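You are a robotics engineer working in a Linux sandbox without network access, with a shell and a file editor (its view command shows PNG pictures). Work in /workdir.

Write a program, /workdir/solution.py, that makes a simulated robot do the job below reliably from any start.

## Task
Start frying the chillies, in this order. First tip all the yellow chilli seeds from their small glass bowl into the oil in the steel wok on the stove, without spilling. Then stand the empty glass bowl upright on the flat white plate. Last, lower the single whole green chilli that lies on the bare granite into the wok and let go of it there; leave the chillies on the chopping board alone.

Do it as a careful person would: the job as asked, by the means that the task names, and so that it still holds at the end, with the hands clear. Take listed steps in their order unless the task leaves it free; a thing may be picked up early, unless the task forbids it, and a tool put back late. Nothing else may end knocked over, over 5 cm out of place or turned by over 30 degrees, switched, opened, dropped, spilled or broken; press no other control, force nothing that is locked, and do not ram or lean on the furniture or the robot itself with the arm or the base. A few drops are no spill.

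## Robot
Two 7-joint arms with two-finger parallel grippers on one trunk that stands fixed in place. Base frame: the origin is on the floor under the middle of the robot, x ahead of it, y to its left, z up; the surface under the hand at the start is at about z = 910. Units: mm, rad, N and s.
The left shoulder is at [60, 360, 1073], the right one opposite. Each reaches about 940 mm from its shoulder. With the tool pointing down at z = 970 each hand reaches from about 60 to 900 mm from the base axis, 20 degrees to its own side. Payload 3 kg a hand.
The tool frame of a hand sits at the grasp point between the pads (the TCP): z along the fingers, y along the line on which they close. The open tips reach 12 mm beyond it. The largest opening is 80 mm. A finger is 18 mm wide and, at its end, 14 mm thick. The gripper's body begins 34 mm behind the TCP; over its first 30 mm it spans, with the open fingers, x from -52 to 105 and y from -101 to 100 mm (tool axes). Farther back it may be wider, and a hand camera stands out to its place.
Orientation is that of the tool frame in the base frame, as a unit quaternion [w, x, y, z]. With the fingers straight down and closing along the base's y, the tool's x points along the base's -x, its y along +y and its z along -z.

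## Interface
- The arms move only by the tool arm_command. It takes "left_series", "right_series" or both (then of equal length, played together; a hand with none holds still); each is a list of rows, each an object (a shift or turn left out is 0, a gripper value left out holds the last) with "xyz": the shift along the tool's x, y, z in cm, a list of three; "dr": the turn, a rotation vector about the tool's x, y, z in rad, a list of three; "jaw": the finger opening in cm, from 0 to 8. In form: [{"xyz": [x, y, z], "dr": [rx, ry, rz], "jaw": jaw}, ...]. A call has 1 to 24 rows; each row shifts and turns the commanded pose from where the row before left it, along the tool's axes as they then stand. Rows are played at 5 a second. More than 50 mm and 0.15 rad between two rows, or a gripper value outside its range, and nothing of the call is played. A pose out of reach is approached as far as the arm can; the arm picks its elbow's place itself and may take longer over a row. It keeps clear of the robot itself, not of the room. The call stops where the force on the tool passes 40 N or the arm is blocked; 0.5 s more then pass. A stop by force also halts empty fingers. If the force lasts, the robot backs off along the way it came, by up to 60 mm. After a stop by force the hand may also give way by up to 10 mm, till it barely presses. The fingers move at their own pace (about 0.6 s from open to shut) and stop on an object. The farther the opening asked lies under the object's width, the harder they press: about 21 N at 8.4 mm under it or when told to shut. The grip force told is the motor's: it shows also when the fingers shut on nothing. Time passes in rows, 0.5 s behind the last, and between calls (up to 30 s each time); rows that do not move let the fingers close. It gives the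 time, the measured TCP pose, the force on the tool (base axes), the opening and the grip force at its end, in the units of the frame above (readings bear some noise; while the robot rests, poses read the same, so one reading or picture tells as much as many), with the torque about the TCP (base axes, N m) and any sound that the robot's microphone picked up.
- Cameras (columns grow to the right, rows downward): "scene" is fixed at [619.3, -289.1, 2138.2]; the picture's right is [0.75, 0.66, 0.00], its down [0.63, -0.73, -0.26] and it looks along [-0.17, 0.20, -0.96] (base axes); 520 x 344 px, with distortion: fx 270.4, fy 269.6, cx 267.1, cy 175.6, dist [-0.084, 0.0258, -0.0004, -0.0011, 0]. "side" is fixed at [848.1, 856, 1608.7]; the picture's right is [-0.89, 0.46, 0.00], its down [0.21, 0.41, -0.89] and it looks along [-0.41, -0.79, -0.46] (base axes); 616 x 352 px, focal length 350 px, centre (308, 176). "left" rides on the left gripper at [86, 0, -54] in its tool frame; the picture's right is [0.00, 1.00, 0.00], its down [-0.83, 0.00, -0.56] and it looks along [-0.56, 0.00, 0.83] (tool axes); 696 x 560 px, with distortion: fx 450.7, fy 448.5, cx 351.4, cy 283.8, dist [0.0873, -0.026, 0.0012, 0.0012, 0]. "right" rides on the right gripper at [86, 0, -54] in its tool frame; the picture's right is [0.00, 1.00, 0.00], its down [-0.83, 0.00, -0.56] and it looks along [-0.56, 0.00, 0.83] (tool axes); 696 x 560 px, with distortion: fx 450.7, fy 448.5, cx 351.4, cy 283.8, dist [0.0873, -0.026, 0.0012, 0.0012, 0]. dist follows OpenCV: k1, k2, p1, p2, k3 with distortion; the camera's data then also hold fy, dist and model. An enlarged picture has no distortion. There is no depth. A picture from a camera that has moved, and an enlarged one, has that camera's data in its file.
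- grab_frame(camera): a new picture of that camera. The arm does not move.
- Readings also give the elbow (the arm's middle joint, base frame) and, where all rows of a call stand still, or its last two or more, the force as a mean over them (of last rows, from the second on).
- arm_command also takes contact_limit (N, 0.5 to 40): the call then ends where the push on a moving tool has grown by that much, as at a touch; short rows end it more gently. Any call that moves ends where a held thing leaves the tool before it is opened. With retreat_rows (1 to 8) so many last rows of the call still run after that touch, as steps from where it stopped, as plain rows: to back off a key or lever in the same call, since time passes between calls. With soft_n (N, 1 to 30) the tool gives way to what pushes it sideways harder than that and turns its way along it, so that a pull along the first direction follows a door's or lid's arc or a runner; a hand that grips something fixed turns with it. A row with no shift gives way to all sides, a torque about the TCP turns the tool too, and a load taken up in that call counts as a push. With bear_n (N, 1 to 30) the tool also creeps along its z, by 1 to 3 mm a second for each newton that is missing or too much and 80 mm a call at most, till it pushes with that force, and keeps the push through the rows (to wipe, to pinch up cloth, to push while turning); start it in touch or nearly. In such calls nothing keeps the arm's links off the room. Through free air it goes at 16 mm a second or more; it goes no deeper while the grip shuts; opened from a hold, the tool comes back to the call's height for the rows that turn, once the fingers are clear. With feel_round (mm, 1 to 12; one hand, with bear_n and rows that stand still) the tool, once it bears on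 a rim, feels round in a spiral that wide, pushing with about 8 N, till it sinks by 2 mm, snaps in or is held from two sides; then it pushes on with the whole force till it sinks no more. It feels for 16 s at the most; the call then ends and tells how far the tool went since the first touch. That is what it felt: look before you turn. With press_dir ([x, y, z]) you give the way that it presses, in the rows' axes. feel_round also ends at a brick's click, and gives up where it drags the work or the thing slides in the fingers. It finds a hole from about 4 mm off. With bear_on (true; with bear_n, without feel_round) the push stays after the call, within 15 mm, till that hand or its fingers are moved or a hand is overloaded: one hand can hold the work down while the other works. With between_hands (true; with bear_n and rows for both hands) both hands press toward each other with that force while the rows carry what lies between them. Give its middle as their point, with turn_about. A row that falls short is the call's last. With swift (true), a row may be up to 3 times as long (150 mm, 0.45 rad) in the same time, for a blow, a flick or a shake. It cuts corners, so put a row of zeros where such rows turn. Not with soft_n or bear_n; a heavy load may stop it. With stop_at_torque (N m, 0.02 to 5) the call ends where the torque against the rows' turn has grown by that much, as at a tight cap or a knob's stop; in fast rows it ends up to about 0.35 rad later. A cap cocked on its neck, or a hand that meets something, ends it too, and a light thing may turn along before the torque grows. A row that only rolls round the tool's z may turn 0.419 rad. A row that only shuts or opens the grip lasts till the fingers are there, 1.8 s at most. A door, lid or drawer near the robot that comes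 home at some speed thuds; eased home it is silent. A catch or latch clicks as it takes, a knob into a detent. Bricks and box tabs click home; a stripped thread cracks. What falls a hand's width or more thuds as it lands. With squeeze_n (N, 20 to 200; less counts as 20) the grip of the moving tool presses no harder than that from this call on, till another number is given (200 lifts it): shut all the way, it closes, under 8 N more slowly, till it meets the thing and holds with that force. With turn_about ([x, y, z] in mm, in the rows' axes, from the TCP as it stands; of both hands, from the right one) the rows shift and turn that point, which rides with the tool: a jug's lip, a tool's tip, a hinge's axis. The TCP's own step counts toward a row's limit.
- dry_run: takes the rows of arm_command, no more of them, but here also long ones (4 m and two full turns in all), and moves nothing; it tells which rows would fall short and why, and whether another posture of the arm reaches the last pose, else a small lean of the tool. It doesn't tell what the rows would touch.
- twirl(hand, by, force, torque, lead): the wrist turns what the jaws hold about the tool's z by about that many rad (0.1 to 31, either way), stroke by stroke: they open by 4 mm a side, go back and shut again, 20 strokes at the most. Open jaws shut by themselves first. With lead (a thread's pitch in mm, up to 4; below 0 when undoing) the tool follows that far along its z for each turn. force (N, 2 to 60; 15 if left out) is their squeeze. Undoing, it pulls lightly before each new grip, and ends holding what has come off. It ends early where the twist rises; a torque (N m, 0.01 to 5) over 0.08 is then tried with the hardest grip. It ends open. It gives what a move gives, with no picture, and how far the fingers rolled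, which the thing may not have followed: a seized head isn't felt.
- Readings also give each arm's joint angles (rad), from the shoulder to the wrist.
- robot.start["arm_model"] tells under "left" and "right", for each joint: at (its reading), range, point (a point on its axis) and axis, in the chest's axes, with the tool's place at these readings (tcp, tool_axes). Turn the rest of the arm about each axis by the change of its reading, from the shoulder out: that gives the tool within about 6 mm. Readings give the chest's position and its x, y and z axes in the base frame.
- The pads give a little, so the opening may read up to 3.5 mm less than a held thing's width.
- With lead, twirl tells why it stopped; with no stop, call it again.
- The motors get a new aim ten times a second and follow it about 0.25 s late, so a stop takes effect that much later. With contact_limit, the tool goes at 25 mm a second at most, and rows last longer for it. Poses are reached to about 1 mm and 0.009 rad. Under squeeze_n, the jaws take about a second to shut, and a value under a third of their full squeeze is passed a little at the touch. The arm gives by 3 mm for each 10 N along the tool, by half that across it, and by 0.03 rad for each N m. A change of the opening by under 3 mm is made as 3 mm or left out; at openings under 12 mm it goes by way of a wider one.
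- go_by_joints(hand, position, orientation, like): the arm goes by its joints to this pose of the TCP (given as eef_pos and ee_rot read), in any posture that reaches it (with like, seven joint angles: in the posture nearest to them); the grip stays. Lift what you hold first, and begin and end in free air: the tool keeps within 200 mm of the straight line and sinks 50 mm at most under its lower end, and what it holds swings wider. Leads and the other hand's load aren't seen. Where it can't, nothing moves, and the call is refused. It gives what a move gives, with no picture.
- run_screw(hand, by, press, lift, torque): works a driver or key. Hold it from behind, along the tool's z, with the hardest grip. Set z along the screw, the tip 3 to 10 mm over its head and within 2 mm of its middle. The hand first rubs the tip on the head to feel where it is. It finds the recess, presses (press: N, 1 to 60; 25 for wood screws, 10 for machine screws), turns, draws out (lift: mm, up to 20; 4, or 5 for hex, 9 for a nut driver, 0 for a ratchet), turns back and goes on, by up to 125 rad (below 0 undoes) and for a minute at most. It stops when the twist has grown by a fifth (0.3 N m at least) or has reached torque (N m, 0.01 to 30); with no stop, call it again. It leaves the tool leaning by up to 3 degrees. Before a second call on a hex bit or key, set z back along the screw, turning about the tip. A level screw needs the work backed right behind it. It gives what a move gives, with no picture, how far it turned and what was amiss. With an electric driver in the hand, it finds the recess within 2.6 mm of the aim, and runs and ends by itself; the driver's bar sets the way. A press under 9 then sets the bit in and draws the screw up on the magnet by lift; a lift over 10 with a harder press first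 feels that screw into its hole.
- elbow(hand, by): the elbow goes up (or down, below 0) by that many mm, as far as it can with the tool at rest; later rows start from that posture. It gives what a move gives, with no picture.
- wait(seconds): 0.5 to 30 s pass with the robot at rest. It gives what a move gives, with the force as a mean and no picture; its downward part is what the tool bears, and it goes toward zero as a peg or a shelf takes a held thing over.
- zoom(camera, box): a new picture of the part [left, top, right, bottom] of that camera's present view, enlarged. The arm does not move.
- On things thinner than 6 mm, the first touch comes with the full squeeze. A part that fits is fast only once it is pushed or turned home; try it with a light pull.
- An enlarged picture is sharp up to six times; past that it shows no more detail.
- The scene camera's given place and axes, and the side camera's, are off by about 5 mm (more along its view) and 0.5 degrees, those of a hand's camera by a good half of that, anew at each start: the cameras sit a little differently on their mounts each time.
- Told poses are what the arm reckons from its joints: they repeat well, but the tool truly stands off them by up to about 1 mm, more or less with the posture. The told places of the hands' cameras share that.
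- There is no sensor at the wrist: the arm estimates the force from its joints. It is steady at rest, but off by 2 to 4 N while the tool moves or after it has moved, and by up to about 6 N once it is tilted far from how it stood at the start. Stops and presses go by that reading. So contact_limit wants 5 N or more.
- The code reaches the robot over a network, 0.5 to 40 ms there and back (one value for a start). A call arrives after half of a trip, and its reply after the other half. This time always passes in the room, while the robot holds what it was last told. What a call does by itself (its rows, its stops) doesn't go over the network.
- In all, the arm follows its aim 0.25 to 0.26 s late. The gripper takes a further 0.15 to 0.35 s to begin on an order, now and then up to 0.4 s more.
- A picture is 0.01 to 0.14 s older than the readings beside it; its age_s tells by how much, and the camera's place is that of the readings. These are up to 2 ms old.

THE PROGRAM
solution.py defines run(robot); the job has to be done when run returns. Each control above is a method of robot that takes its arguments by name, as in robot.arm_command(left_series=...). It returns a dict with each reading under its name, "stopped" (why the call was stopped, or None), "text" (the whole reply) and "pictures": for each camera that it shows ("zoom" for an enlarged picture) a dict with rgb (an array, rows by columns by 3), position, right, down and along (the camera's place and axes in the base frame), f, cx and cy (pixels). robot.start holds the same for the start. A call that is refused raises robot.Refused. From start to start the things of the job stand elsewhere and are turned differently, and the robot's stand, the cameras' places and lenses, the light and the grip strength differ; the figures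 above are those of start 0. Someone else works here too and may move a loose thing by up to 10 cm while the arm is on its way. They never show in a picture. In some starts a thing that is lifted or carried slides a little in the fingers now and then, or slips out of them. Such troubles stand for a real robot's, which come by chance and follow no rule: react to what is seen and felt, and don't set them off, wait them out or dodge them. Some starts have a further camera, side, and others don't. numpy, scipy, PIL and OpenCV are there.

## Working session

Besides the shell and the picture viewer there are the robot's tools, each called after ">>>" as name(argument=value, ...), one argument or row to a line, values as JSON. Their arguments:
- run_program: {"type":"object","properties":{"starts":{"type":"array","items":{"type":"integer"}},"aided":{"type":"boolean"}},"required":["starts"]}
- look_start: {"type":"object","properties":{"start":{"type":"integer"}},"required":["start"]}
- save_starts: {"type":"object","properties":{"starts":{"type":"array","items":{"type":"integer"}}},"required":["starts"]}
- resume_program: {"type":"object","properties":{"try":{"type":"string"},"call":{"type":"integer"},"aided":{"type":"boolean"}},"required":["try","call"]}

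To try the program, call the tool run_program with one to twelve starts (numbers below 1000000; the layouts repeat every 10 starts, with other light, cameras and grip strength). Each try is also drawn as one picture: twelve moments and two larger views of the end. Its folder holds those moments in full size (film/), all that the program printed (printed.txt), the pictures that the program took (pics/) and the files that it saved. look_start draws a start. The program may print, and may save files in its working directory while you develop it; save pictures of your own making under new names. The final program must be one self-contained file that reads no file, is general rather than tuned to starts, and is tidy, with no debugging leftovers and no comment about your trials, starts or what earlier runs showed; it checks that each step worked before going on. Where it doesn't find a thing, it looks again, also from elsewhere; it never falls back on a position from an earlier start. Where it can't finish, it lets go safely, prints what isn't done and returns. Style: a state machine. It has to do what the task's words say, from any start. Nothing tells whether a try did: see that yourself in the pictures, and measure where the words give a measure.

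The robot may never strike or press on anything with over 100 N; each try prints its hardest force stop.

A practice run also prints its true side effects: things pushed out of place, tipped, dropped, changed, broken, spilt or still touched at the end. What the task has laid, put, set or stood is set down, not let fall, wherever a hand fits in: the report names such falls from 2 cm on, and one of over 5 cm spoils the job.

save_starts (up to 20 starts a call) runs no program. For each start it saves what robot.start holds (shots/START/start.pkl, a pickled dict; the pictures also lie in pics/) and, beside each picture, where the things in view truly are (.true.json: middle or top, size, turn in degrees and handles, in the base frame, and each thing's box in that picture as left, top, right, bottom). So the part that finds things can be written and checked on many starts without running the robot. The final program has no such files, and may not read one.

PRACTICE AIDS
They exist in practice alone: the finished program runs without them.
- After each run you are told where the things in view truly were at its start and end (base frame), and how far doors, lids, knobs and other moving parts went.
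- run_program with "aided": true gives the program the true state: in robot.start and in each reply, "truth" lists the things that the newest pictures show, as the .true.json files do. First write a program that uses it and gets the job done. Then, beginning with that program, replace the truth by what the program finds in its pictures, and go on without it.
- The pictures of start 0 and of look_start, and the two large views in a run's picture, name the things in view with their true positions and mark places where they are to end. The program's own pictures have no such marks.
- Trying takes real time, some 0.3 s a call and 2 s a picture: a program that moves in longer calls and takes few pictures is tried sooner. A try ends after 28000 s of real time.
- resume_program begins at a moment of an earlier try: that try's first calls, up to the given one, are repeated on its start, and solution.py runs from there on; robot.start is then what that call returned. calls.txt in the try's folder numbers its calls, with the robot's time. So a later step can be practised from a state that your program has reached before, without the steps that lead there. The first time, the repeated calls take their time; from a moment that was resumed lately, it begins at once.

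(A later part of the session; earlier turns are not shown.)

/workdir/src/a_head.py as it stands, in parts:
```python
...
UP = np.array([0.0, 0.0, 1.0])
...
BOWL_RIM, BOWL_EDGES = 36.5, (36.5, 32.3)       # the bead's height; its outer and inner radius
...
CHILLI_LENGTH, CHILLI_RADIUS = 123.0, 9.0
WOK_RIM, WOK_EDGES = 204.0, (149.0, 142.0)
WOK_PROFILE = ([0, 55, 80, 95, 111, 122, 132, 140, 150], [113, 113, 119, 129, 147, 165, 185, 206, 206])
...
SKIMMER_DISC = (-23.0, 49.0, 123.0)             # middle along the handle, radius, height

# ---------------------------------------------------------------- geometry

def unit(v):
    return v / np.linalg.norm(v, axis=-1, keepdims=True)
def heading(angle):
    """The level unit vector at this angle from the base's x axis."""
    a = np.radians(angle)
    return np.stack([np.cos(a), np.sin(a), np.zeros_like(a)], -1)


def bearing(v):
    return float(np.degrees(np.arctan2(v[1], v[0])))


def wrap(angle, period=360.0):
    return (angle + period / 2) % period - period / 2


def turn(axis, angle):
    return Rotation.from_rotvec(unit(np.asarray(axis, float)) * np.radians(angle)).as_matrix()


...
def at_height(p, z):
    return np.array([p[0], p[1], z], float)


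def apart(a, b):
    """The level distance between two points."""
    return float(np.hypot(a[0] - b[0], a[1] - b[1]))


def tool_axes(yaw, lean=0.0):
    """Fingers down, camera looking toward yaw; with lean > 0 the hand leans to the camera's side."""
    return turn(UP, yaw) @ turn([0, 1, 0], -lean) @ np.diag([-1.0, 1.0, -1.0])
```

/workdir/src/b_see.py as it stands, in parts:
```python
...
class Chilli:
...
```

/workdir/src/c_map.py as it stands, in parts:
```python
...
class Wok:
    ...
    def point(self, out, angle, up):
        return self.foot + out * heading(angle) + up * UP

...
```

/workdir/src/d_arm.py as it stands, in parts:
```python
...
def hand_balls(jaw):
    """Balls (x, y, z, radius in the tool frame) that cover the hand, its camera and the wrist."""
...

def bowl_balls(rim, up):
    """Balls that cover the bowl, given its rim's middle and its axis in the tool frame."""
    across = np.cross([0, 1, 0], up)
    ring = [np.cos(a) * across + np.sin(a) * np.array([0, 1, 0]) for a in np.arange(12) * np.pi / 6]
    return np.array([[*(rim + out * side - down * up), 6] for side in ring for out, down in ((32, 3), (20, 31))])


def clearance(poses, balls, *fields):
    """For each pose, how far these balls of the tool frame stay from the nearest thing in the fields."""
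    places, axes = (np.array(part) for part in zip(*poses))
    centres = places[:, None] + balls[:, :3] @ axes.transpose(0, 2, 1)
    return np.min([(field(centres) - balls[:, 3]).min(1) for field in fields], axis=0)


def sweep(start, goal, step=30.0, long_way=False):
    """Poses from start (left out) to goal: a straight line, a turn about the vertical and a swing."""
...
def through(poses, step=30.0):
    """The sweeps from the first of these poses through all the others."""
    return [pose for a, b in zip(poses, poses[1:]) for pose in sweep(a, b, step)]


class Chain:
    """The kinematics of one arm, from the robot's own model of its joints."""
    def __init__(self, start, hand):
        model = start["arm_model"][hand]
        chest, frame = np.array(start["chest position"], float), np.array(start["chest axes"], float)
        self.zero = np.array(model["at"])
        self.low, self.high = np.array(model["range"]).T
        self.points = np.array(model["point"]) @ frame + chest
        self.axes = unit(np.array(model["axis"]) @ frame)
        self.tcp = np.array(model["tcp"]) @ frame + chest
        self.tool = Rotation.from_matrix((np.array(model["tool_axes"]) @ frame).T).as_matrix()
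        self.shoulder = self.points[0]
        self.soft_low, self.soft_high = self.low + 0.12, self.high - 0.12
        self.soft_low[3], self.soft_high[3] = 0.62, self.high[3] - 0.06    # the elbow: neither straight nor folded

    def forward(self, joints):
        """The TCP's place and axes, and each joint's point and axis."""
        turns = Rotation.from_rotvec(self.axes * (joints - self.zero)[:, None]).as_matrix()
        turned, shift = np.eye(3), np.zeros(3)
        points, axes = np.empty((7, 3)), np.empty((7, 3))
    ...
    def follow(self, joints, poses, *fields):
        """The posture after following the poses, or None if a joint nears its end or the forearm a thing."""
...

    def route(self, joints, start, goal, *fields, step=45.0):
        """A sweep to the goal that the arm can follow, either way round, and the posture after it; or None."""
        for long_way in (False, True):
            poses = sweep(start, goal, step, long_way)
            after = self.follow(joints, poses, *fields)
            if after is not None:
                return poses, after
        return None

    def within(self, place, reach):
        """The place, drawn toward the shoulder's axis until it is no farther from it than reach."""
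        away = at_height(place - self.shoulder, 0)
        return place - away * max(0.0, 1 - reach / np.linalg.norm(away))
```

```bash
cd /workdir && cat e3.py p3.py p4.py | head -200; cat mont.py; cat runs/004_start0/printed.txt | cut -c1-260 | head -60; cat shots/0/pics/000_scene.true.json | head -c 2500
```

```text
def run(robot):
    d=Dev(robot); T={t['name']:t for t in robot.start['truth']}
    b=np.array(T['chilli seed bowl']['centre']); w=np.array(T['steel kadai']['centre']); c=np.array(T['chilli']['centre']); pl=np.array(T['serving plate']['centre'])
    d.move('right',[520,-420,1330],toolR(45))
    d.move('right',*look_pose(w+[0,-300,290],w+[-40,15,40],[-1,0,0]))
    d.path('left',[(b+[-50,0,350],toolR(-100)),(b+[0,0,120],toolR(-200))])
    d.move('left',b+[0,0,45],toolR(-200)); d.snap('left','a0')
    d.move('left',b+[0,0,14],toolR(-200),contact_limit=8)
    r=d.jaw('left',0,squeeze_n=25); d.snap('left','a1')
    d.move('left',b+[0,0,60],toolR(-200),step=15); p=d.snap('left','a2'); print(p['truth'][0])
    d.move('left',[b[0],b[1],1230],toolR(-200),step=30)
    u=np.array([np.cos(np.radians(160)),np.sin(np.radians(160)),0]); ax=np.cross([0,0,1],u)
    lip=np.array([w[0]-35,w[1]+15,1165.])
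    def pose(a):
        Q=rot(ax,np.radians(a)); return lip-Q@(36*u+[0,0,6])+[0,0,max(0,30-a/2)],Q@toolR(-200)
    d.move('left',*pose(15),step=25)
    last=15
    for a in (35,50,60,70,80,90,100,110,120):
        d.path('left',[pose(x) for x in np.arange(last+2.5,a+.1,2.5)]); last=a
        d.snap('left','l%03d'%a); p=d.snap('right','r%03d'%a,[200,130,500,430]); print(a,[t for t in p['truth'] if 'seed' in t['name']])
    d.path('left',[pose(x) for x in range(115,10,-5)])
    d.move('left',[b[0],b[1],1230],toolR(-200))
    d.snap('right','z',[200,130,500,430])
    d.move('left',pl+[0,0,80],toolR(-200))
    d.move('left',pl+[0,0,20],toolR(-200),contact_limit=6)
    d.jaw('left',80); d.move('left',pl+[0,0,180],toolR(-200)); d.snap('left','z2')
from p2 import *
from mont import mont
ims=[]
for n in (9,8):
    V,z,b,S=L(f'v/s{n}.pkl'); w=np.array([t for t in V[0].pic['truth'] if 'kadai' in t['name']][0]['centre'])
    P=[]
    for v,(h,best,rival,ok) in zip(V,S):
        ok=ok&(best>.7)&(best-rival>.1); yy,xx=np.nonzero(ok); foot=np.c_[xx,yy]*CELL+b[:2]-HALF; hh=h[ok]
        P.append(np.c_[v.eye[:2]+(foot-v.eye[:2])*(1-hh/(v.eye[2]-z))[:,None],hh+z])
    P=np.vstack(P); r=np.hypot(*(P[:,:2]-w[:2]).T)
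    for r0 in list(range(0,70,10))+list(range(135,200,5)):
        m=(r>=r0)&(r<r0+5)&(P[:,2]>(1080 if r0>100 else 1010))
        if m.any(): print(n,r0,m.sum(),np.percentile(P[m,2],[10,50,90]).round())
    m=(P[:,2]>985)&(P[:,2]<1000)&(r>160)&(P[:,1]<w[1]+200); print('stove edge',np.percentile(P[m,1]-w[1],[95,99]),np.median(P[m,2]))
# skimmer in its own vertical plane
for f in ('runs/005_start9/w0.pkl','runs/005_start9/w2.pkl','runs/005_start9/w1.pkl'):
    p=L(f); a=np.radians(-142+.0); ims.append(plane(p,[622,-160,1100],[np.cos(a),np.sin(a),0],[0,0,-1],(-90,290),(-110,100),2.4,20))
ims.append(plane(L('runs/005_start9/w0.pkl'),[622,-160,1112],[1,0,0],[0,1,0],(-190,190),(-160,50),2.4,20))
mont(ims,'v/a.png',2)
from p2 import *
out=np.full((2*330,5*200+50,3),255,np.uint8)
for k,n in enumerate((9,3)):
    pics=[L(f'runs/005_start{n}/w{k}.pkl') for k in range(3)]+[L(f'shots/{n}/start.pkl')['pictures']['right']]
    w=np.array([t for t in pics[0]['truth'] if 'kadai' in t['name']][0]['centre'])
    V,z,m=calibrate(pics,w+[-50,250,0]); V=[View(p,m) for p in pics]
    V2,_,b,_=L(f'v/s{n}.pkl'); V+=V2[4:]
    S=surfaces(V,w,1010.); P=[]
    for v,(h,best,rival,ok) in zip(V,S):
        ok=ok&(best>.7)&(best-rival>.1); yy,xx=np.nonzero(ok); foot=np.c_[xx,yy]*CELL+w[:2]-HALF; hh=h[ok]
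        P.append(np.c_[v.eye[:2]+(foot-v.eye[:2])*(1-hh/(v.eye[2]-1010))[:,None],hh+1010])
    P=np.vstack(P); D=P[:,:2]-w[:2]; r=np.hypot(*D.T); az=np.degrees(np.arctan2(D[:,1],D[:,0]))
    for (rr,zz,a) in zip(r,P[:,2],az):
        if rr<200 and zz<1135:
            col=(0,0,255) if abs(a+142)<14 else (0,160,0) if abs(a-38)<50 else (255,0,0)
            cv2.circle(out,(int(rr*5),int(330*k+325-(zz+np.random.uniform(-1,1)-1010)*2.5)),0,col,-1)
    for zz in range(1010,1140,10): cv2.putText(out,str(zz),(1010,int(330*k+325-(zz-1010)*2.5)+4),0,.35,(0,0,0)); cv2.line(out,(0,int(330*k+325-(zz-1010)*2.5)),(1000,int(330*k+325-(zz-1010)*2.5)),(220,220,220))
    for rr in range(0,200,10): cv2.putText(out,str(rr),(rr*5,330*k+12),0,.35,(0,0,0)); cv2.line(out,(rr*5,330*k+15),(rr*5,330*k+330),(220,220,220))
cv2.imwrite('v/a.png',out)
import sys,cv2,numpy as np
def mont(files,out,cols,scale=1.0):
    ims=[cv2.imread(f) if isinstance(f,str) else f for f in files]
    ims=[cv2.resize(i,None,fx=scale,fy=scale,interpolation=cv2.INTER_AREA if scale<1 else cv2.INTER_CUBIC) for i in ims]
    h=max(i.shape[0] for i in ims);w=max(i.shape[1] for i in ims)
    rows=(len(ims)+cols-1)//cols
    M=np.zeros((rows*h,cols*w,3),np.uint8)
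    for k,i in enumerate(ims):
        M[k//cols*h:k//cols*h+i.shape[0],k%cols*w:k%cols*w+i.shape[1]]=i
    cv2.imwrite(out,M)
if __name__=='__main__':
    mont(sys.argv[4:],sys.argv[1],int(sys.argv[2]),float(sys.argv[3]))
right t 2.7 at [ 519.1 -418.6 1330.7] err [-0.9  1.4  0.7] 0.27 F [-0.8, -0.4, -1.1] w 80.2 0.0 q [0.115, -0.237, -0.197, 1.655, -0.051, 1.721, -0.869] pics []
right t 5.6 at [ 613.5 -413.4 1340.8] err [ 0.7 -1.3  0.1] 0.38 F [-1.0, -1.0, 0.7] w 80.2 0.2 q [0.035, 0.229, -0.323, 1.072, 0.377, 2.0, -1.794] pics []
left t 12.6 at [ 531.1  146.4 1049.3] err [ 0.1 -0.6  0.3] 0.36 F [-0.1, -0.5, 0.4] w 80.2 0.1 q [0.641, -0.068, -0.211, 2.206, -0.021, 1.004, -3.054] pics []
left t 13.5 at [530.6 147.5 974.1] err [-0.4  0.5  0.1] 0.54 F [-2.0, -0.3, 1.1] w 80.2 0.0 q [0.63, 0.035, -0.208, 2.297, 0.017, 0.808, -3.074] pics []
left t 15.4 at [531.3 146.7 943.3] err [ 0.3 -0.3  0.3] 0.3 F [-0.5, -0.3, 0.9] w 80.2 0.0 q [0.627, 0.091, -0.201, 2.32, 0.023, 0.73, -3.084] pics []
jaw 71.1 21.0 None
left t 18.2 at [531.3 147.3 989.3] err [0.3 0.3 0.3] 0.36 F [-0.4, -0.1, 0.1] w 71.1 21.2 q [0.62, 0.014, -0.195, 2.276, 0.005, 0.857, -3.074] pics []
{'name': 'chilli seed bowl', 'centre': [531.0, 147.0, 976.0], 'size': [73.0, 71.0, 39.0], 'yaw': -127.0, 'tilt': 1, 'foot_top_z': [956.0, 995.0]}
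left t 20.5 at [ 531.1  147.6 1229.2] err [ 0.1  0.6 -0.8] 0.32 F [0.6, -0.9, -0.9] w 71.1 20.9 q [0.604, -0.141, -0.166, 1.822, -0.023, 1.459, -3.053] pics []
left t 24.1 at [ 618.3 -194.8 1192.1] err [-2.8 12.6  1.1] 0.48 F [-0.2, 0.1, -1.4] w 71.1 20.8 q [0.836, 0.871, -0.08, 0.497, -0.047, 1.545, -2.698] pics []
left t 26.2 at [ 617.9 -206.1 1195. ] err [-0.   0.2  1.8] 0.05 F [2.2, 0.8, 0.7] w 71.1 21.2 q [0.988, 0.494, -0.206, 1.274, -0.232, 0.846, -2.552] pics []
35 [{'name': 'chilli seed bowl', 'centre': [625.0, -209.0, 1183.0], 'size': [73.0, 71.0, 39.0], 'yaw': -124.0, 'tilt': 35, 'foot_top_z': [1142.0, 1225.0]}]
left t 28.1 at [ 613.8 -204.5 1192.2] err [ 0.7 -0.  -1.5] 0.22 F [1.6, 2.1, -1.0] w 71.1 20.5 q [1.101, 0.408, -0.34, 1.525, -0.527, 0.489, -2.278] pics []
50 [{'name': 'chilli seed bowl', 'centre': [624.0, -208.0, 1183.0], 'size': [73.0, 71.0, 39.0], 'yaw': -122.0, 'tilt': 50, 'foot_top_z': [1137.0, 1230.0]}]
left t 29.5 at [ 608.5 -202.9 1193.6] err [-0.3  0.   0.4] 0.32 F [0.8, 1.9, -1.6] w 71.4 21.2 q [1.237, 0.4, -0.518, 1.606, -0.834, 0.328, -1.951] pics []
60 [{'name': 'chilli seed bowl', 'centre': [620.0, -207.0, 1187.0], 'size': [73.0, 71.0, 39.0], 'yaw': -119.0, 'tilt': 60, 'foot_top_z': [1139.0, 1235.0]}]
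left t 31.1 at [ 603.2 -201.3 1197.1] err [-0.7 -0.2  0.3] 0.36 F [1.3, 1.7, -1.0] w 71.4 21.0 q [1.457, 0.454, -0.82, 1.621, -1.227, 0.201, -1.494] pics []
70 [{'name': 'chilli seed bowl', 'centre': [616.0, -206.0, 1193.0], 'size': [73.0, 71.0, 39.0], 'yaw': -116.0, 'tilt': 70, 'foot_top_z': [1144.0, 1241.0]}]
left t 32.4 at [ 599.4 -198.9 1199. ] err [ 1.   0.3 -0.4] 0.4 F [1.1, 2.4, 0.2] w 71.4 20.7 q [1.621, 0.532, -1.03, 1.597, -1.67, 0.195, -0.969] pics []
80 [{'name': 'chilli seed bowl', 'centre': [612.0, -204.0, 1197.0], 'size': [73.0, 71.0, 39.0], 'yaw': -114.0, 'tilt': 79, 'foot_top_z': [1149.0, 1245.0]}]
left t 33.8 at [ 592.  -197.4 1201.1] err [-0.6 -0.3  0.1] 0.32 F [2.0, 2.4, -2.3] w 71.4 21.2 q [1.73, 0.562, -1.094, 1.632, -2.056, 0.354, -0.534] pics []
90 [{'name': 'chilli seed bowl', 'centre': [605.0, -202.0, 1201.0], 'size': [73.0, 71.0, 39.0], 'yaw': -110.0, 'tilt': 90, 'foot_top_z': [1156.0, 1246.0]}]
left t 35.2 at [ 586.7 -194.  1201.1] err [ 0.   0.9 -0.4] 0.27 F [2.8, 3.8, -2.7] w 71.1 20.7 q [1.808, 0.592, -1.129, 1.705, -2.22, 0.557, -0.339] pics []
100 [{'name': 'chilli seed bowl', 'centre': [600.0, -199.0, 1204.0], 'size': [73.0, 71.0, 39.0], 'yaw': -107.0, 'tilt': 99, 'foot_top_z': [1156.0, 1251.0]}]
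left t 36.5 at [ 580.  -193.8 1201. ] err [-0.7 -1.1  0.1] 0.33 F [2.8, 4.3, -3.7] w 71.1 20.6 q [1.852, 0.646, -1.136, 1.765, -2.272, 0.782, -0.222] pics []
110 [{'name': 'chilli seed bowl', 'centre': [593.0, -198.0, 1206.0], 'size': [73.0, 71.0, 39.0], 'yaw': -104.0, 'tilt': 110, 'foot_top_z': [1158.0, 1255.0]}]
left t 37.9 at [ 573.7 -189.7 1204.8] err [-1.3  0.9  5.6] 3.08 F [-4.3, 4.2, 13.1] w 71.1 21.3 q [1.876, 0.682, -1.145, 1.805, -2.297, 0.929, -0.154] pics []
120 [{'name': 'chilli seed bowl', 'centre': [585.0, -194.0, 1211.0], 'size': [73.0, 71.0, 39.0], 'yaw': -103.0, 'tilt': 116, 'foot_top_z': [1162.0, 1260.0]}]
left t 42.8 at [ 623.4 -207.3 1186.5] err [ 2.3  0.1 -4.5] 3.43 F [2.8, -0.4, 0.4] w 71.1 21.0 q [0.869, 0.801, -0.112, 0.66, -0.061, 1.395, -2.688] pics []
left t 46.2 at [ 530.3  145.5 1231.6] err [-0.7 -1.5  1.6] 0.27 F [0.3, -0.6, 1.0] w 71.1 20.5 q [0.623, -0.138, -0.18, 1.812, -0.023, 1.468, -3.042] pics []
left t 48.5 at [ 425.8  369.4 1000.2] err [-1.2 -0.6  0.2] 0.18 F [-0.6, 0.7, 0.1] w 71.1 20.7 q [0.461, -0.522, -0.501, 2.73, -0.309, 0.906, -3.276] pics []
STOP stopped in row 2 (left hand): the force on the tool changed by as much as was asked; the commanded pose now lies on the row's line, as far along as the tool got
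left t 51.5 at [427.5 369.9 949.5] err [ 0.5 -0.1  9.5] 0.18 F [-1.6, -0.9, 0.7] w 71.1 21.0 q [0.48, -0.396, -0.552, 2.782, -0.309, 0.73, -3.29] pics []
jaw 80.2 0.0 None
left t 54.6 at [ 426.5  370.  1099.4] err [-0.5  0.  -0.6] 0.3 F [-0.3, -1.2, 0.8] w 80.2 0.0 q [0.469, -0.653, -0.431, 2.555, -0.281, 1.204, -3.266] pics []
{"time_s": 0.0, "things": [{"name": "chilli seed bowl", "centre": [531.0, 147.0, 929.0], "size": [73.0, 71.0, 39.0], "yaw": -128.0, "tilt": 0, "foot_top_z": [910.0, 949.0], "box": [309, 154, 325, 170]}, {"name": "steel kadai", "centre": [622.0, -210.0, 1076.0], "size": [385.0, 298.0, 110.0], "yaw": -89.0, "tilt": 0, "foot_top_z": [1021.0, 1131.0], "handles": [[626.0, -392.0, 1124.0], [618.0, -29.0, 1124.0]], "box": [242, 187, 324, 280]}, {"name": "serving plate", "centre": [427.0, 370.0, 920.0], "size": [200.0, 197.0, 20.0], "yaw": 91.0, "tilt": 0, "foot_top_z": [910.0, 930.0], "box": [308, 100, 348, 137]}, {"name": "chilli", "centre": [391.0, 106.0, 920.0], "size": [123.0, 18.0, 20.0], "yaw": -5.0, "tilt": 0, "foot_top_z": [910.0, 930.0], "box": [280, 144, 297, 161]}, {"name": "steel skimmer", "centre": [558.0, -265.0, 1103.0], "size": [341.0, 97.0, 105.0], "yaw": -142.0, "tilt": 10, "foot_top_z": [1022.0, 1185.0], "handles": [[482.0, -324.0, 1146.0]], "box": [215, 222, 301, 247]}, {"name": "pan support", "centre": [622.0, -210.0, 1012.0], "size": [226.0, 226.0, 39.0], "yaw": -43.0, "tilt": 0, "foot_top_z": [993.0, 1032.0]}, {"name": "front left burner knob", "centre": [472.0, -222.0, 954.0], "handles": [[453.0, -222.0, 954.0]], "moves": "turns", "axis": [-1.0, 0.0, 0.0], "pivot": [475.0, -222.0, 954.0], "now": 0.0, "shut_open": [0.0, 170.0]}]}
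```

View /workdir/runs/004_start0/film.png

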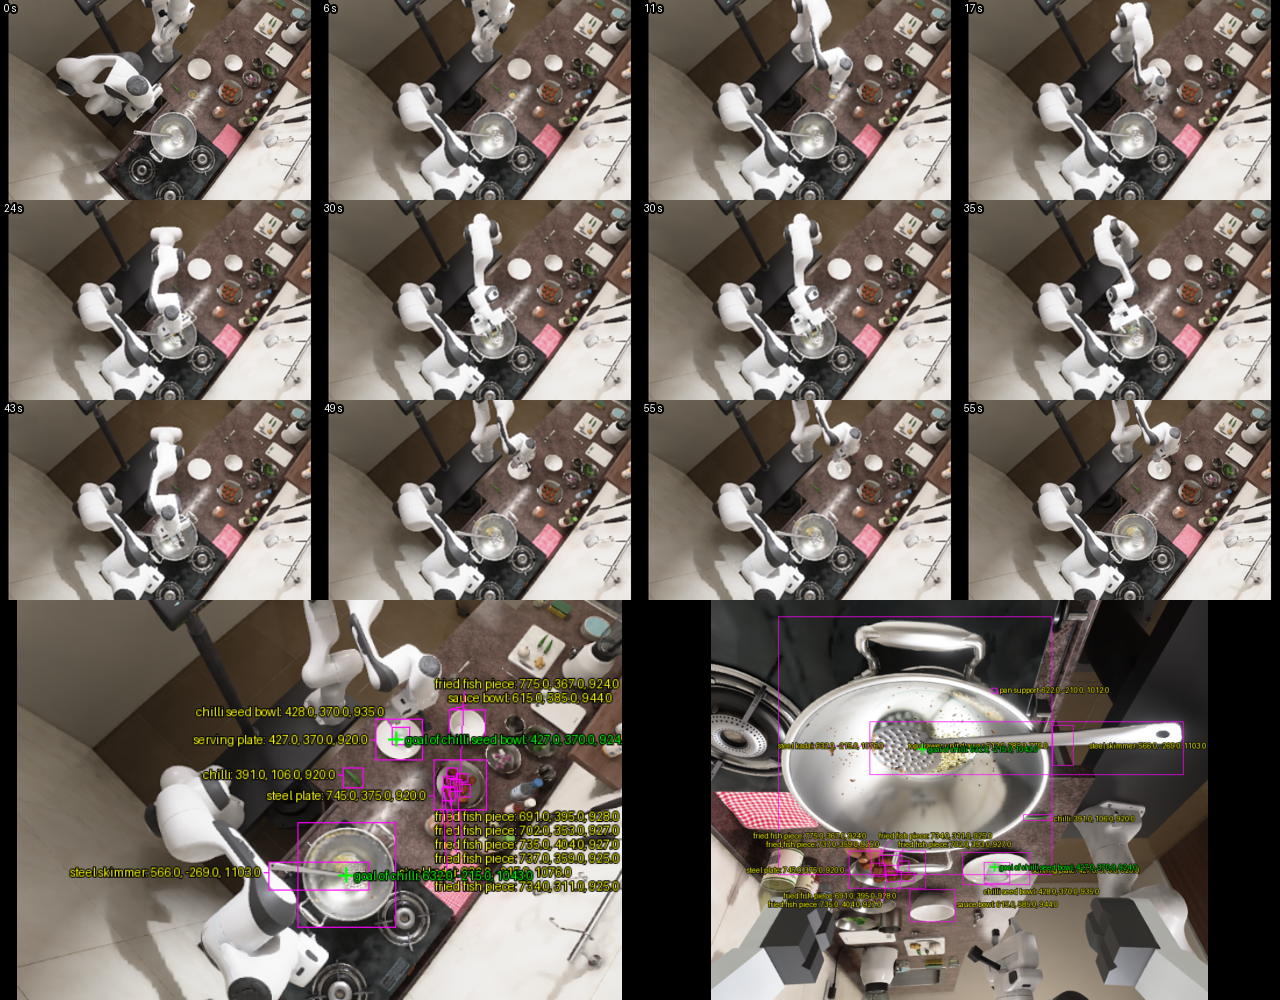

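```bash
cd /workdir && python3 - <<'E'
import pickle,numpy as np
from scipy.spatial.transform import Rotation as R
for n in range(0,20,2):
    s=pickle.load(open(f'shots/{n}/start.pkl','rb'))
    p=s['pictures']['left']; T=R.from_quat(np.roll(s['left_ee_rot'],-1)).as_matrix()
    print(n,(T.T@(np.array(p['position'])-s['left_eef_pos'])).round(1),(T.T@p['along']).round(3),round(p['f']),p['rgb'].shape,list(s['pictures']),s['left_eef_pos'],s['right_eef_pos'],s['chest position'])
print(s['arm_model']['left']['range'],s['arm_model']['right']['range'])
E
cat > src/e_plan.py <<'E'
# ---------------------------------------------------------------- plans

@dataclass
class Grip:
    """How a thing lies in the hand: its middle, and the axes it had on the counter, in the tool frame."""
    middle: np.ndarray
    axes: np.ndarray

    @staticmethod
    def at(pose, middle, yaw):
        place, axes = pose
        return Grip(axes.T @ (middle - place), axes.T @ turn(UP, yaw))

    def pose(self, middle, axes):
        """The tool's pose that puts the thing there."""
        tool = axes @ self.axes.T
        return middle - tool @ self.middle, tool


def yaw_of(axes):
    return bearing(axes[:, 1]) - 90


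def plan_approach(chain, joints, start, options, balls, fields, level, accept=lambda joints, way: True):
    """Choose among (cost, pose) options at the counter, and a clear way there.

    Gives the route to the way's top and the way's corners, from the chosen pose up; or None.
    """
    room = clearance([pose for _, pose in options], balls, *fields)
    merit = np.minimum(room, AMPLE_ROOM) - [cost for cost, _ in options]
    ways = []
    for index in [i for i in np.argsort(-merit) if room[i] > LEAST_ROOM][:120]:
        cost, (place, axes) = options[index]
        hover, ranked = place + HOVER * UP, []
        for drift in [np.zeros(3), *(out * heading(a) for out in (50.0, 100.0) for a in np.arange(0.0, 360.0, 45.0))]:
            aside = hover + drift + 80 * UP
            corners = np.array([place, hover, aside, chain.within(at_height(aside, level + CARRY), CARRY_REACH)])
            line = np.concatenate([np.linspace(a, b, n) for a, b, n in zip(corners, corners[1:], (3, 7, 12))])
            least = clearance([(point, axes) for point in line], balls, *fields).min()
            if least > LEAST_ROOM:
                farther = apart(aside, chain.shoulder) - min(apart(place, chain.shoulder), 700)
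                score = min(least, AMPLE_ROOM) - cost - 0.02 * np.linalg.norm(drift) - 0.04 * max(farther, 0)
                ranked.append((score, [(corner, axes) for corner in corners]))
        ways += sorted(ranked, key=lambda item: -item[0])[:2]
    for _, way in sorted(ways, key=lambda item: -item[0]):
        for route, top in chain.routes(joints, start, way[-1], *fields):
            if chain.follow(top, through(way[::-1]), *fields) is not None and accept(top, way):
                return route, way
    return None


def plan_pour(chain, joints, start, grip, wok, final_tilt=POUR_TILT):
    """The route to the wok, and the poses that tip the bowl about its lip over the open oil; or None."""
    balls = np.vstack([hand_balls(2 * BOWL_EDGES[0]), bowl_balls(grip)])
    fields = wok.steel_distance, wok.skimmer_distance
    home = bearing(chain.shoulder - wok.foot)
    side = np.sign(wrap(home - wok.skimmer))
    target = wok.point(50, wok.skimmer + side * np.clip(abs(wrap(home - wok.skimmer)) - 25, 55, 100), 0)

    def tipped(lip, direction, tilt):
        axes = turn(UP, direction) @ turn([0, 1, 0], tilt)
        return grip.pose(lip - BOWL_EDGES[0] * axes[:, 0], axes)

    options = []
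    for direction, arrival in itertools.product(home + np.arange(-30.0, 61.0, 10.0), (45.0, 55.0, 65.0)):
        lip = target - 12 * heading(direction)
        poses = [tipped(lip, direction, tilt) for tilt in np.r_[np.arange(arrival, final_tilt, 2.0), final_tilt]]
        for height in np.arange(WOK_RIM, WOK_RIM + 120, 4.0):
            pour = [(place + height * UP, axes) for place, axes in poses]
            if clearance(pour[::-3], balls, *fields).min() > POUR_ROOM:
                options.append((height + 1.5 * arrival + 0.3 * abs(direction - home - 20), direction, height, pour))
                break
    for _, direction, height, pour in sorted(options, key=lambda item: item[0]):
        edge = tipped(wok.point(130, home, max(height, WOK_RIM + 70)), direction, SAFE_TILT)
        gate = tipped(chain.within(wok.point(200, home, CARRY), CARRY_REACH), direction, 0)
        entry = through([gate, edge, pour[0]], 15.0)
        if clearance(entry, balls, *fields).min() < POUR_ROOM - 3:
            continue
        for route, there in chain.routes(joints, start, gate, *fields):
            if chain.follow(there, entry + pour[2::3] + pour[-1:], *fields) is not None:
                return route, [gate] + entry + pour[1:]
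    return None


def plan_release(chain, joints, start, grip, chilli, wok):
    """The route to the wok and the corners of a way down to where the chilli lies lowest, off the skimmer."""
    hand, body = hand_balls(RELEASE_JAW), chilli_balls(grip, chilli)
    fields = wok.steel_distance, wok.skimmer_distance
    home = bearing(chain.shoulder - wok.foot)
    dice = np.random.default_rng(0)
    count = 6000
    middles = wok.foot + dice.uniform(0, 65, (count, 1)) * heading(dice.uniform(0, 360, count))
    angles = dice.uniform([-180, -25, -12], [180, 25, 12], (count, 3))
    poses = [grip.pose(*lie) for lie in zip(middles, Rotation.from_euler("ZYX", angles, degrees=True).as_matrix())]
    places, axes = (np.array(part) for part in zip(*poses))
    low, high = np.full(count, WOK_PROFILE[1][0] + 0.0), np.full(count, WOK_RIM + 40)
    for _ in range(7):
        height = (low + high) / 2
        poses = list(zip(places + height[:, None] * UP, axes))
        free = (clearance(poses, hand, *fields) > RELEASE_ROOM) & (clearance(poses, body, *fields) > 1)
        low, high = np.where(free, low, height), np.where(free, height, high)
    disc = wok.point(SKIMMER_DISC[0], wok.skimmer, 0)
    on_disc = np.maximum(SKIMMER_DISC[1] - np.linalg.norm(middles - disc, axis=1), 0)
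    cost = high + 0.3 * on_disc + 0.15 * np.abs(angles[:, 1]) + 0.2 * np.abs(angles[:, 2])
    for i in [i for i in np.argsort(cost) if high[i] < WOK_PROFILE[1][0] + HIGHEST_RELEASE][:400]:
        place = places[i] + high[i] * UP
        if chain.out_of_reach((place, axes[i])):
            continue
        for inward in (0.0, 0.3, 0.6):
            clear = place + 90 * (UP + inward * heading(home))
            gate = chain.within(at_height(clear, wok.foot[2] + CARRY), CARRY_REACH)
            way = [(corner, axes[i]) for corner in (place, clear, gate)]
            down = through(way[::-1], 15.0)
            if clearance(down, hand, *fields).min() < RELEASE_ROOM - 1 or clearance(down, body, *fields).min() < 0:
                continue
            for route, there in chain.routes(joints, start, way[-1], *fields):
                if chain.follow(there, down[1::2] + way[:1], *fields) is not None:
                    return route, way
    return None


E
python3 - <<'E'
import re
p='/workdir/src/d_arm.py'; s=open(p).read()
a=s.index('def bowl_balls'); b=s.index('def clearance')
s=s[:a]+'''def bowl_balls(grip):
    """Balls that cover the held bowl."""
    ring = heading(np.arange(0.0, 360.0, 30.0))
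    centres = grip.middle + np.vstack([32 * ring - 3 * UP, 20 * ring - 31 * UP]) @ grip.axes.T
    return np.c_[centres, np.full(len(centres), 6.0)]


def chilli_balls(grip, chilli):
    """Balls that cover the held chilli."""
    centres = grip.middle + np.linspace(*chilli.ends, 9)[:, None] * grip.axes[:, 0]
    return np.c_[centres, CHILLI_RADIUS * np.array([0.4, 1, 1, 1, 1, 1, 0.9, 0.7, 0.4])]


'''+s[b:]
a=s.index('    def route(self'); b=s.index('    def within')
s=s[:a]+'''    def routes(self, joints, start, goal, *fields):
        """The sweeps to the goal, either way round, that the arm can follow, each with the posture after it."""
        for long_way in (False, True):
            poses = sweep(start, goal, 40.0, long_way)
            after = self.follow(joints, poses, *fields)
            if after is not None:
                yield poses, after

    def out_of_reach(self, pose):
        """A quick test that rules out poses for which the arm is plainly too short."""
        place, axes = pose
        flange = place - self.hand_length * axes[:, 2]
        ray = flange - self.shoulder
        along = ray @ axes[:, 2]
        return np.hypot(along, np.sqrt(ray @ ray - along ** 2) - self.wrist_offset) > self.stretch

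'''+s[b:]
open(p,'w').write(s)
p='/workdir/src/a_head.py'; s=open(p).read()
s=s.replace('''

# ---------------------------------------------------------------- geometry''','''
# Moves.
CARRY, CARRY_REACH = 330.0, 540.0   # things are carried at this height, this near to the shoulder
HOVER = 45.0                        # the last look is taken this far over a grip
LEAST_ROOM, AMPLE_ROOM = 4.0, 25.0  # round the hand, at the counter
POUR_ROOM, RELEASE_ROOM = 16.0, 7.0  # round the hand, at the wok
SAFE_TILT, POUR_TILT = 25.0, 117.0  # the bowl's tilt until it is over the wok, and at the end
RELEASE_JAW = 34.0
HIGHEST_RELEASE = 45.0              # of the chilli's middle over the wok's bottom


# ---------------------------------------------------------------- geometry''',1)
open(p,'w').write(s)
E
python3 - <<'E'
import pickle,os
os.chdir('/workdir')
exec(''.join(open(f'src/{f}.py').read() for f in ('a_head','b_see','c_map','d_arm')))
s=pickle.load(open('shots/0/start.pkl','rb')); c=Chain(s,'left')
np.set_printoptions(precision=2,suppress=True)
print(c.points,c.axes,c.tcp,c.tool,c.zero)
for e in (0.47,0.55,0.62,0.7):
    q=c.zero.copy(); q[3]=e; p,T,P,A=c.forward(q); print(e,np.linalg.norm(P-c.shoulder,axis=1))
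E
```

```text
0 [ 86.1   0.3 -53.6] [-0.561 -0.     0.828] 451 (560, 696, 3) ['scene', 'right', 'left', 'side'] [295.9, 159.0, 1466.6] [435.3, -214.4, 1393.2] [-0.0, -0.2, 1073.0]
2 [ 86.3   0.2 -53.9] [-0.563  0.001  0.826] 451 (560, 696, 3) ['scene', 'right', 'left', 'side'] [440.8, 202.3, 1399.9] [392.9, -118.2, 1404.1] [-0.0, -0.1, 1072.9]
4 [ 85.9  -0.1 -53.9] [-0.563 -0.     0.827] 451 (560, 696, 3) ['scene', 'right', 'left', 'side'] [367.5, 182.3, 1444.6] [381.3, -154.0, 1439.4] [0.1, -0.1, 1073.1]
6 [ 86.1   0.4 -53.7] [-0.562  0.001  0.827] 451 (560, 696, 3) ['scene', 'right', 'left', 'side'] [301.6, 146.9, 1466.2] [315.9, -113.7, 1455.3] [-0.1, 0.0, 1073.0]
8 [ 86.4  -0.3 -53.8] [-0.562  0.     0.827] 451 (560, 696, 3) ['scene', 'right', 'left', 'side'] [433.0, 218.3, 1391.5] [437.1, -210.4, 1402.9] [-0.0, -0.0, 1073.1]
10 [ 86.4   0.4 -54.1] [-0.562 -0.     0.827] 451 (560, 696, 3) ['scene', 'right', 'left', 'side'] [319.0, 103.7, 1449.3] [313.6, -119.8, 1481.2] [-0.0, 0.0, 1073.0]
12 [ 85.8   0.  -53.7] [-0.563  0.     0.827] 451 (560, 696, 3) ['scene', 'right', 'left', 'side'] [309.3, 129.8, 1478.0] [462.9, -143.4, 1365.9] [0.1, 0.1, 1072.9]
14 [ 86.5   0.2 -53.6] [-0.563 -0.001  0.827] 451 (560, 696, 3) ['scene', 'right', 'left', 'side'] [368.2, 182.1, 1435.2] [308.8, -132.9, 1451.8] [0.1, -0.0, 1073.1]
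16 [ 86.3  -0.1 -53.6] [-0.561 -0.001  0.828] 451 (560, 696, 3) ['scene', 'right', 'left', 'side'] [485.1, 221.0, 1395.5] [446.4, -190.1, 1401.3] [0.1, 0.1, 1072.9]
18 [ 86.1  -0.3 -53.8] [-0.563  0.     0.827] 451 (560, 696, 3) ['scene', 'right', 'left', 'side'] [356.9, 203.1, 1447.3] [302.2, -147.3, 1463.3] [-0.1, 0.1, 1072.9]
[[-2.86234, 2.86234], [-1.72788, 1.72788], [-2.86234, 2.86234], [0.10472, 3.03687], [-2.86234, 2.86234], [-0.57596, 3.12414], [-3.64774, 2.07694]] [[-2.86234, 2.86234], [-1.72788, 1.72788], [-2.86234, 2.86234], [0.10472, 3.03687], [-2.86234, 2.86234], [-0.57596, 3.12414], [-3.64774, 2.07694]]
[[  60.07  359.79 1073.  ]
 [  60.07  359.79 1073.  ]
 [ -70.62  397.21 1358.2 ]
 [  -6.23  358.9  1392.8 ]
 [ 221.34  205.36 1673.6 ]
 [ 221.34  205.36 1673.6 ]
 [ 295.93  158.74 1566.6 ]] [[ 0.    0.   -1.  ]
 [ 0.28  0.96  0.  ]
 [ 0.41 -0.12 -0.9 ]
 [ 0.47  0.88  0.1 ]
 [-0.71  0.44 -0.55]
 [ 0.53  0.85 -0.  ]
 [ 0.    0.    1.  ]] [ 295.83  158.74 1466.6 ] [[-1.  0. -0.]
 [ 0.  1. -0.]
 [ 0. -0. -1.]] [ 0.28 -0.44  0.23  1.41  0.12  2.16  0.56]
0.47 [  0.     0.   315.94 326.6  719.3  719.3  717.39]
0.55 [  0.     0.   315.94 326.6  718.69 718.69 711.81]
0.62 [  0.     0.   315.94 326.6  717.22 717.22 706.  ]
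0.7 [  0.     0.   315.94 326.6  714.47 714.47 698.32]
```

```bash
cd /workdir && python3 - <<'E'
p='/workdir/src/d_arm.py'; s=open(p).read()
s=s.replace('''    # the elbow: neither straight nor folded
''','''    # the elbow: neither straight nor folded
        hand = (self.tcp - self.points[5]) @ self.tool
        self.hand_length, self.wrist_offset = hand[2], np.hypot(hand[0], hand[1])
        stretched = self.forward(np.r_[self.zero[:3], self.soft_low[3], self.zero[4:]])[2][5]
        self.stretch = np.linalg.norm(stretched - self.shoulder)
''')
open(p,'w').write(s)
E
cat > tplan.py <<'E'
import pickle,time,sys
exec(''.join(open(f'src/{f}.py').read() for f in ('a_head','b_see','c_map','d_arm','e_plan')))
np.set_printoptions(precision=2,suppress=True)
s=pickle.load(open('shots/0/start.pkl','rb')); ch=Chain(s,'left')
q0=np.array(s['left_joint angles']); P0=ch.forward(q0)[:2]
hub=(np.array([560,200,1240.]),tool_axes(-30))
r,q=next(ch.routes(q0,P0,hub))
for w in [(622,-210),(672,-210),(622,-160),(672,-160)]:
    wok=Wok(np.array([*w,0.]),-141.,910.)
    for lean in (-15,-5,0,5,10,15,20,25,30):
        pose=(np.array([560,200,943.]),tool_axes(-30,lean)); g=Grip.at(pose,np.array([560,200,946.5]),-30)
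        st=(hub[0],pose[1]); q1=ch.follow(q,sweep(hub,st))
        t=time.time(); pl=plan_pour(ch,q1,st,g,wok)
        if pl is None: print(w,lean,None,round(time.time()-t,1)); continue
        route,poses=pl; p,R=poses[-1]; A=R@g.axes; lip=p+R@g.middle+36.5*A[:,0]
        lips=np.array([p+R@g.middle+36.5*(R@g.axes)[:,0] for p,R in poses]); i=np.argmax(np.linalg.norm(lips-lip,axis=1)<1)
        print(w,lean,'dir',round(yaw_of(A)%360),'lip',lip,'arrive',round(np.degrees(np.arccos((poses[i][1]@g.axes)[2,2]))),len(route),round(time.time()-t,1))
    for lean in (-20,-10,0,10):
        pose=(np.array([400,200,924.5]),tool_axes(0,lean)); c=Chilli(np.array([400,200,919.]),0,(-58,65)); g=Grip.at(pose,c.middle,0)
        st=(np.array([400,200,1240.]),pose[1]); q1=next(ch.routes(q0,P0,st))[1]
        t=time.time(); pl=plan_release(ch,q1,st,g,c,wok)
        if pl is None: print(' chilli',lean,None,round(time.time()-t,1)); continue
        p,R=pl[1][0]; m=p+R@g.middle-wok.foot
        print(' chilli',lean,'mid',m,'r',round(np.hypot(*m[:2])),'ypr',Rotation.from_matrix(R@g.axes).as_euler('ZYX',degrees=True),round(time.time()-t,1))
E
python3 tplan.py
```

```text
(622, -210) -15 None 0.2
(622, -210) -5 None 0.2
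(622, -210) 0 None 0.2
(622, -210) 5 dir 155 lip [ 585.98 -197.72 1226.  ] arrive 45 22 0.2
(622, -210) 10 dir 155 lip [ 585.98 -197.72 1210.  ] arrive 45 22 0.2
(622, -210) 15 dir 155 lip [ 585.98 -197.72 1194.  ] arrive 45 22 0.2
(622, -210) 20 dir 155 lip [ 585.98 -197.72 1178.  ] arrive 45 22 0.2
(622, -210) 25 dir 155 lip [ 585.98 -197.72 1166.  ] arrive 45 22 0.1
(622, -210) 30 dir 165 lip [ 586.7  -195.76 1154.  ] arrive 45 21 0.2
 chilli -20 mid [ 38.3   13.52 137.56] r 41 ypr [-178.04    2.99    1.09] 0.6
 chilli -10 mid [-17.85  39.39 143.7 ] r 43 ypr [125.09  -9.56   0.72] 0.6
 chilli 0 mid [-25.43  29.45 150.87] r 39 ypr [127.45   1.62   7.85] 0.6
 chilli 10 mid [ 42.3  -29.78 151.89] r 52 ypr [-48.8   -9.8   -0.09] 0.5
(672, -210) -15 None 0.2
(672, -210) -5 None 0.2
(672, -210) 0 None 0.2
(672, -210) 5 dir 157 lip [ 635.49 -199.26 1226.  ] arrive 45 22 0.2
(672, -210) 10 dir 157 lip [ 635.49 -199.26 1210.  ] arrive 45 22 0.2
(672, -210) 15 dir 157 lip [ 635.49 -199.26 1194.  ] arrive 45 22 0.2
(672, -210) 20 dir 167 lip [ 636.13 -197.28 1178.  ] arrive 55 21 0.4
(672, -210) 25 dir 197 lip [ 635.91 -191.07 1166.  ] arrive 65 17 0.7
(672, -210) 30 None 0.7
 chilli -20 mid [ 35.12  -7.47 139.61] r 36 ypr [149.24   6.21   2.47] 0.5
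 chilli -10 mid [-31.04  28.95 150.87] r 42 ypr [136.43   0.02   1.5 ] 0.5
 chilli 0 mid [-24.23  31.21 155.98] r 40 ypr [126.99   7.63  -8.03] 0.6
 chilli 10 mid [ 29.7   12.23 146.77] r 32 ypr [-17.55 -13.85   3.43] 0.6
(622, -160) -15 None 0.2
(622, -160) -5 None 0.2
(622, -160) 0 None 0.2
(622, -160) 5 dir 157 lip [ 585.45 -149.39 1226.  ] arrive 45 22 0.2
(622, -160) 10 dir 157 lip [ 585.45 -149.39 1210.  ] arrive 45 22 0.2
(622, -160) 15 dir 157 lip [ 585.45 -149.39 1194.  ] arrive 45 22 0.2
(622, -160) 20 dir 157 lip [ 585.45 -149.39 1178.  ] arrive 45 22 0.2
(622, -160) 25 dir 157 lip [ 585.45 -149.39 1166.  ] arrive 45 22 0.1
(622, -160) 30 dir 157 lip [ 585.45 -149.39 1154.  ] arrive 45 22 0.1
 chilli -20 mid [ 38.3   13.52 137.56] r 41 ypr [-178.04    2.99    1.09] 0.5
 chilli -10 mid [ 43.08 -11.97 139.61] r 45 ypr [-154.16    1.83   11.14] 0.6
 chilli 0 mid [-17.85  39.39 142.68] r 43 ypr [125.09  -9.56   0.72] 0.6
 chilli 10 mid [ -3.62  28.64 141.66] r 29 ypr [33.27 12.7   6.37] 0.6
(672, -160) -15 None 0.2
(672, -160) -5 None 0.2
(672, -160) 0 None 0.2
(672, -160) 5 dir 160 lip [ 635.19 -150.39 1226.  ] arrive 45 22 0.2
(672, -160) 10 dir 160 lip [ 635.19 -150.39 1210.  ] arrive 45 22 0.2
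(672, -160) 15 dir 160 lip [ 635.19 -150.39 1194.  ] arrive 45 22 0.2
(672, -160) 20 dir 160 lip [ 635.19 -150.39 1178.  ] arrive 45 22 0.2
(672, -160) 25 dir 160 lip [ 635.19 -150.39 1166.  ] arrive 45 22 0.1
(672, -160) 30 dir 170 lip [ 635.74 -148.37 1154.  ] arrive 55 20 0.4
 chilli -20 mid [ 38.3   13.52 137.56] r 41 ypr [-178.04    2.99    1.09] 0.5
 chilli -10 mid [-17.85  39.39 143.7 ] r 43 ypr [125.09  -9.56   0.72] 0.5
 chilli 0 mid [-25.43  29.45 150.87] r 39 ypr [127.45   1.62   7.85] 0.6
 chilli 10 mid [ 55.67 -13.04 149.84] r 57 ypr [-16.24 -17.75  -1.24] 0.5
```

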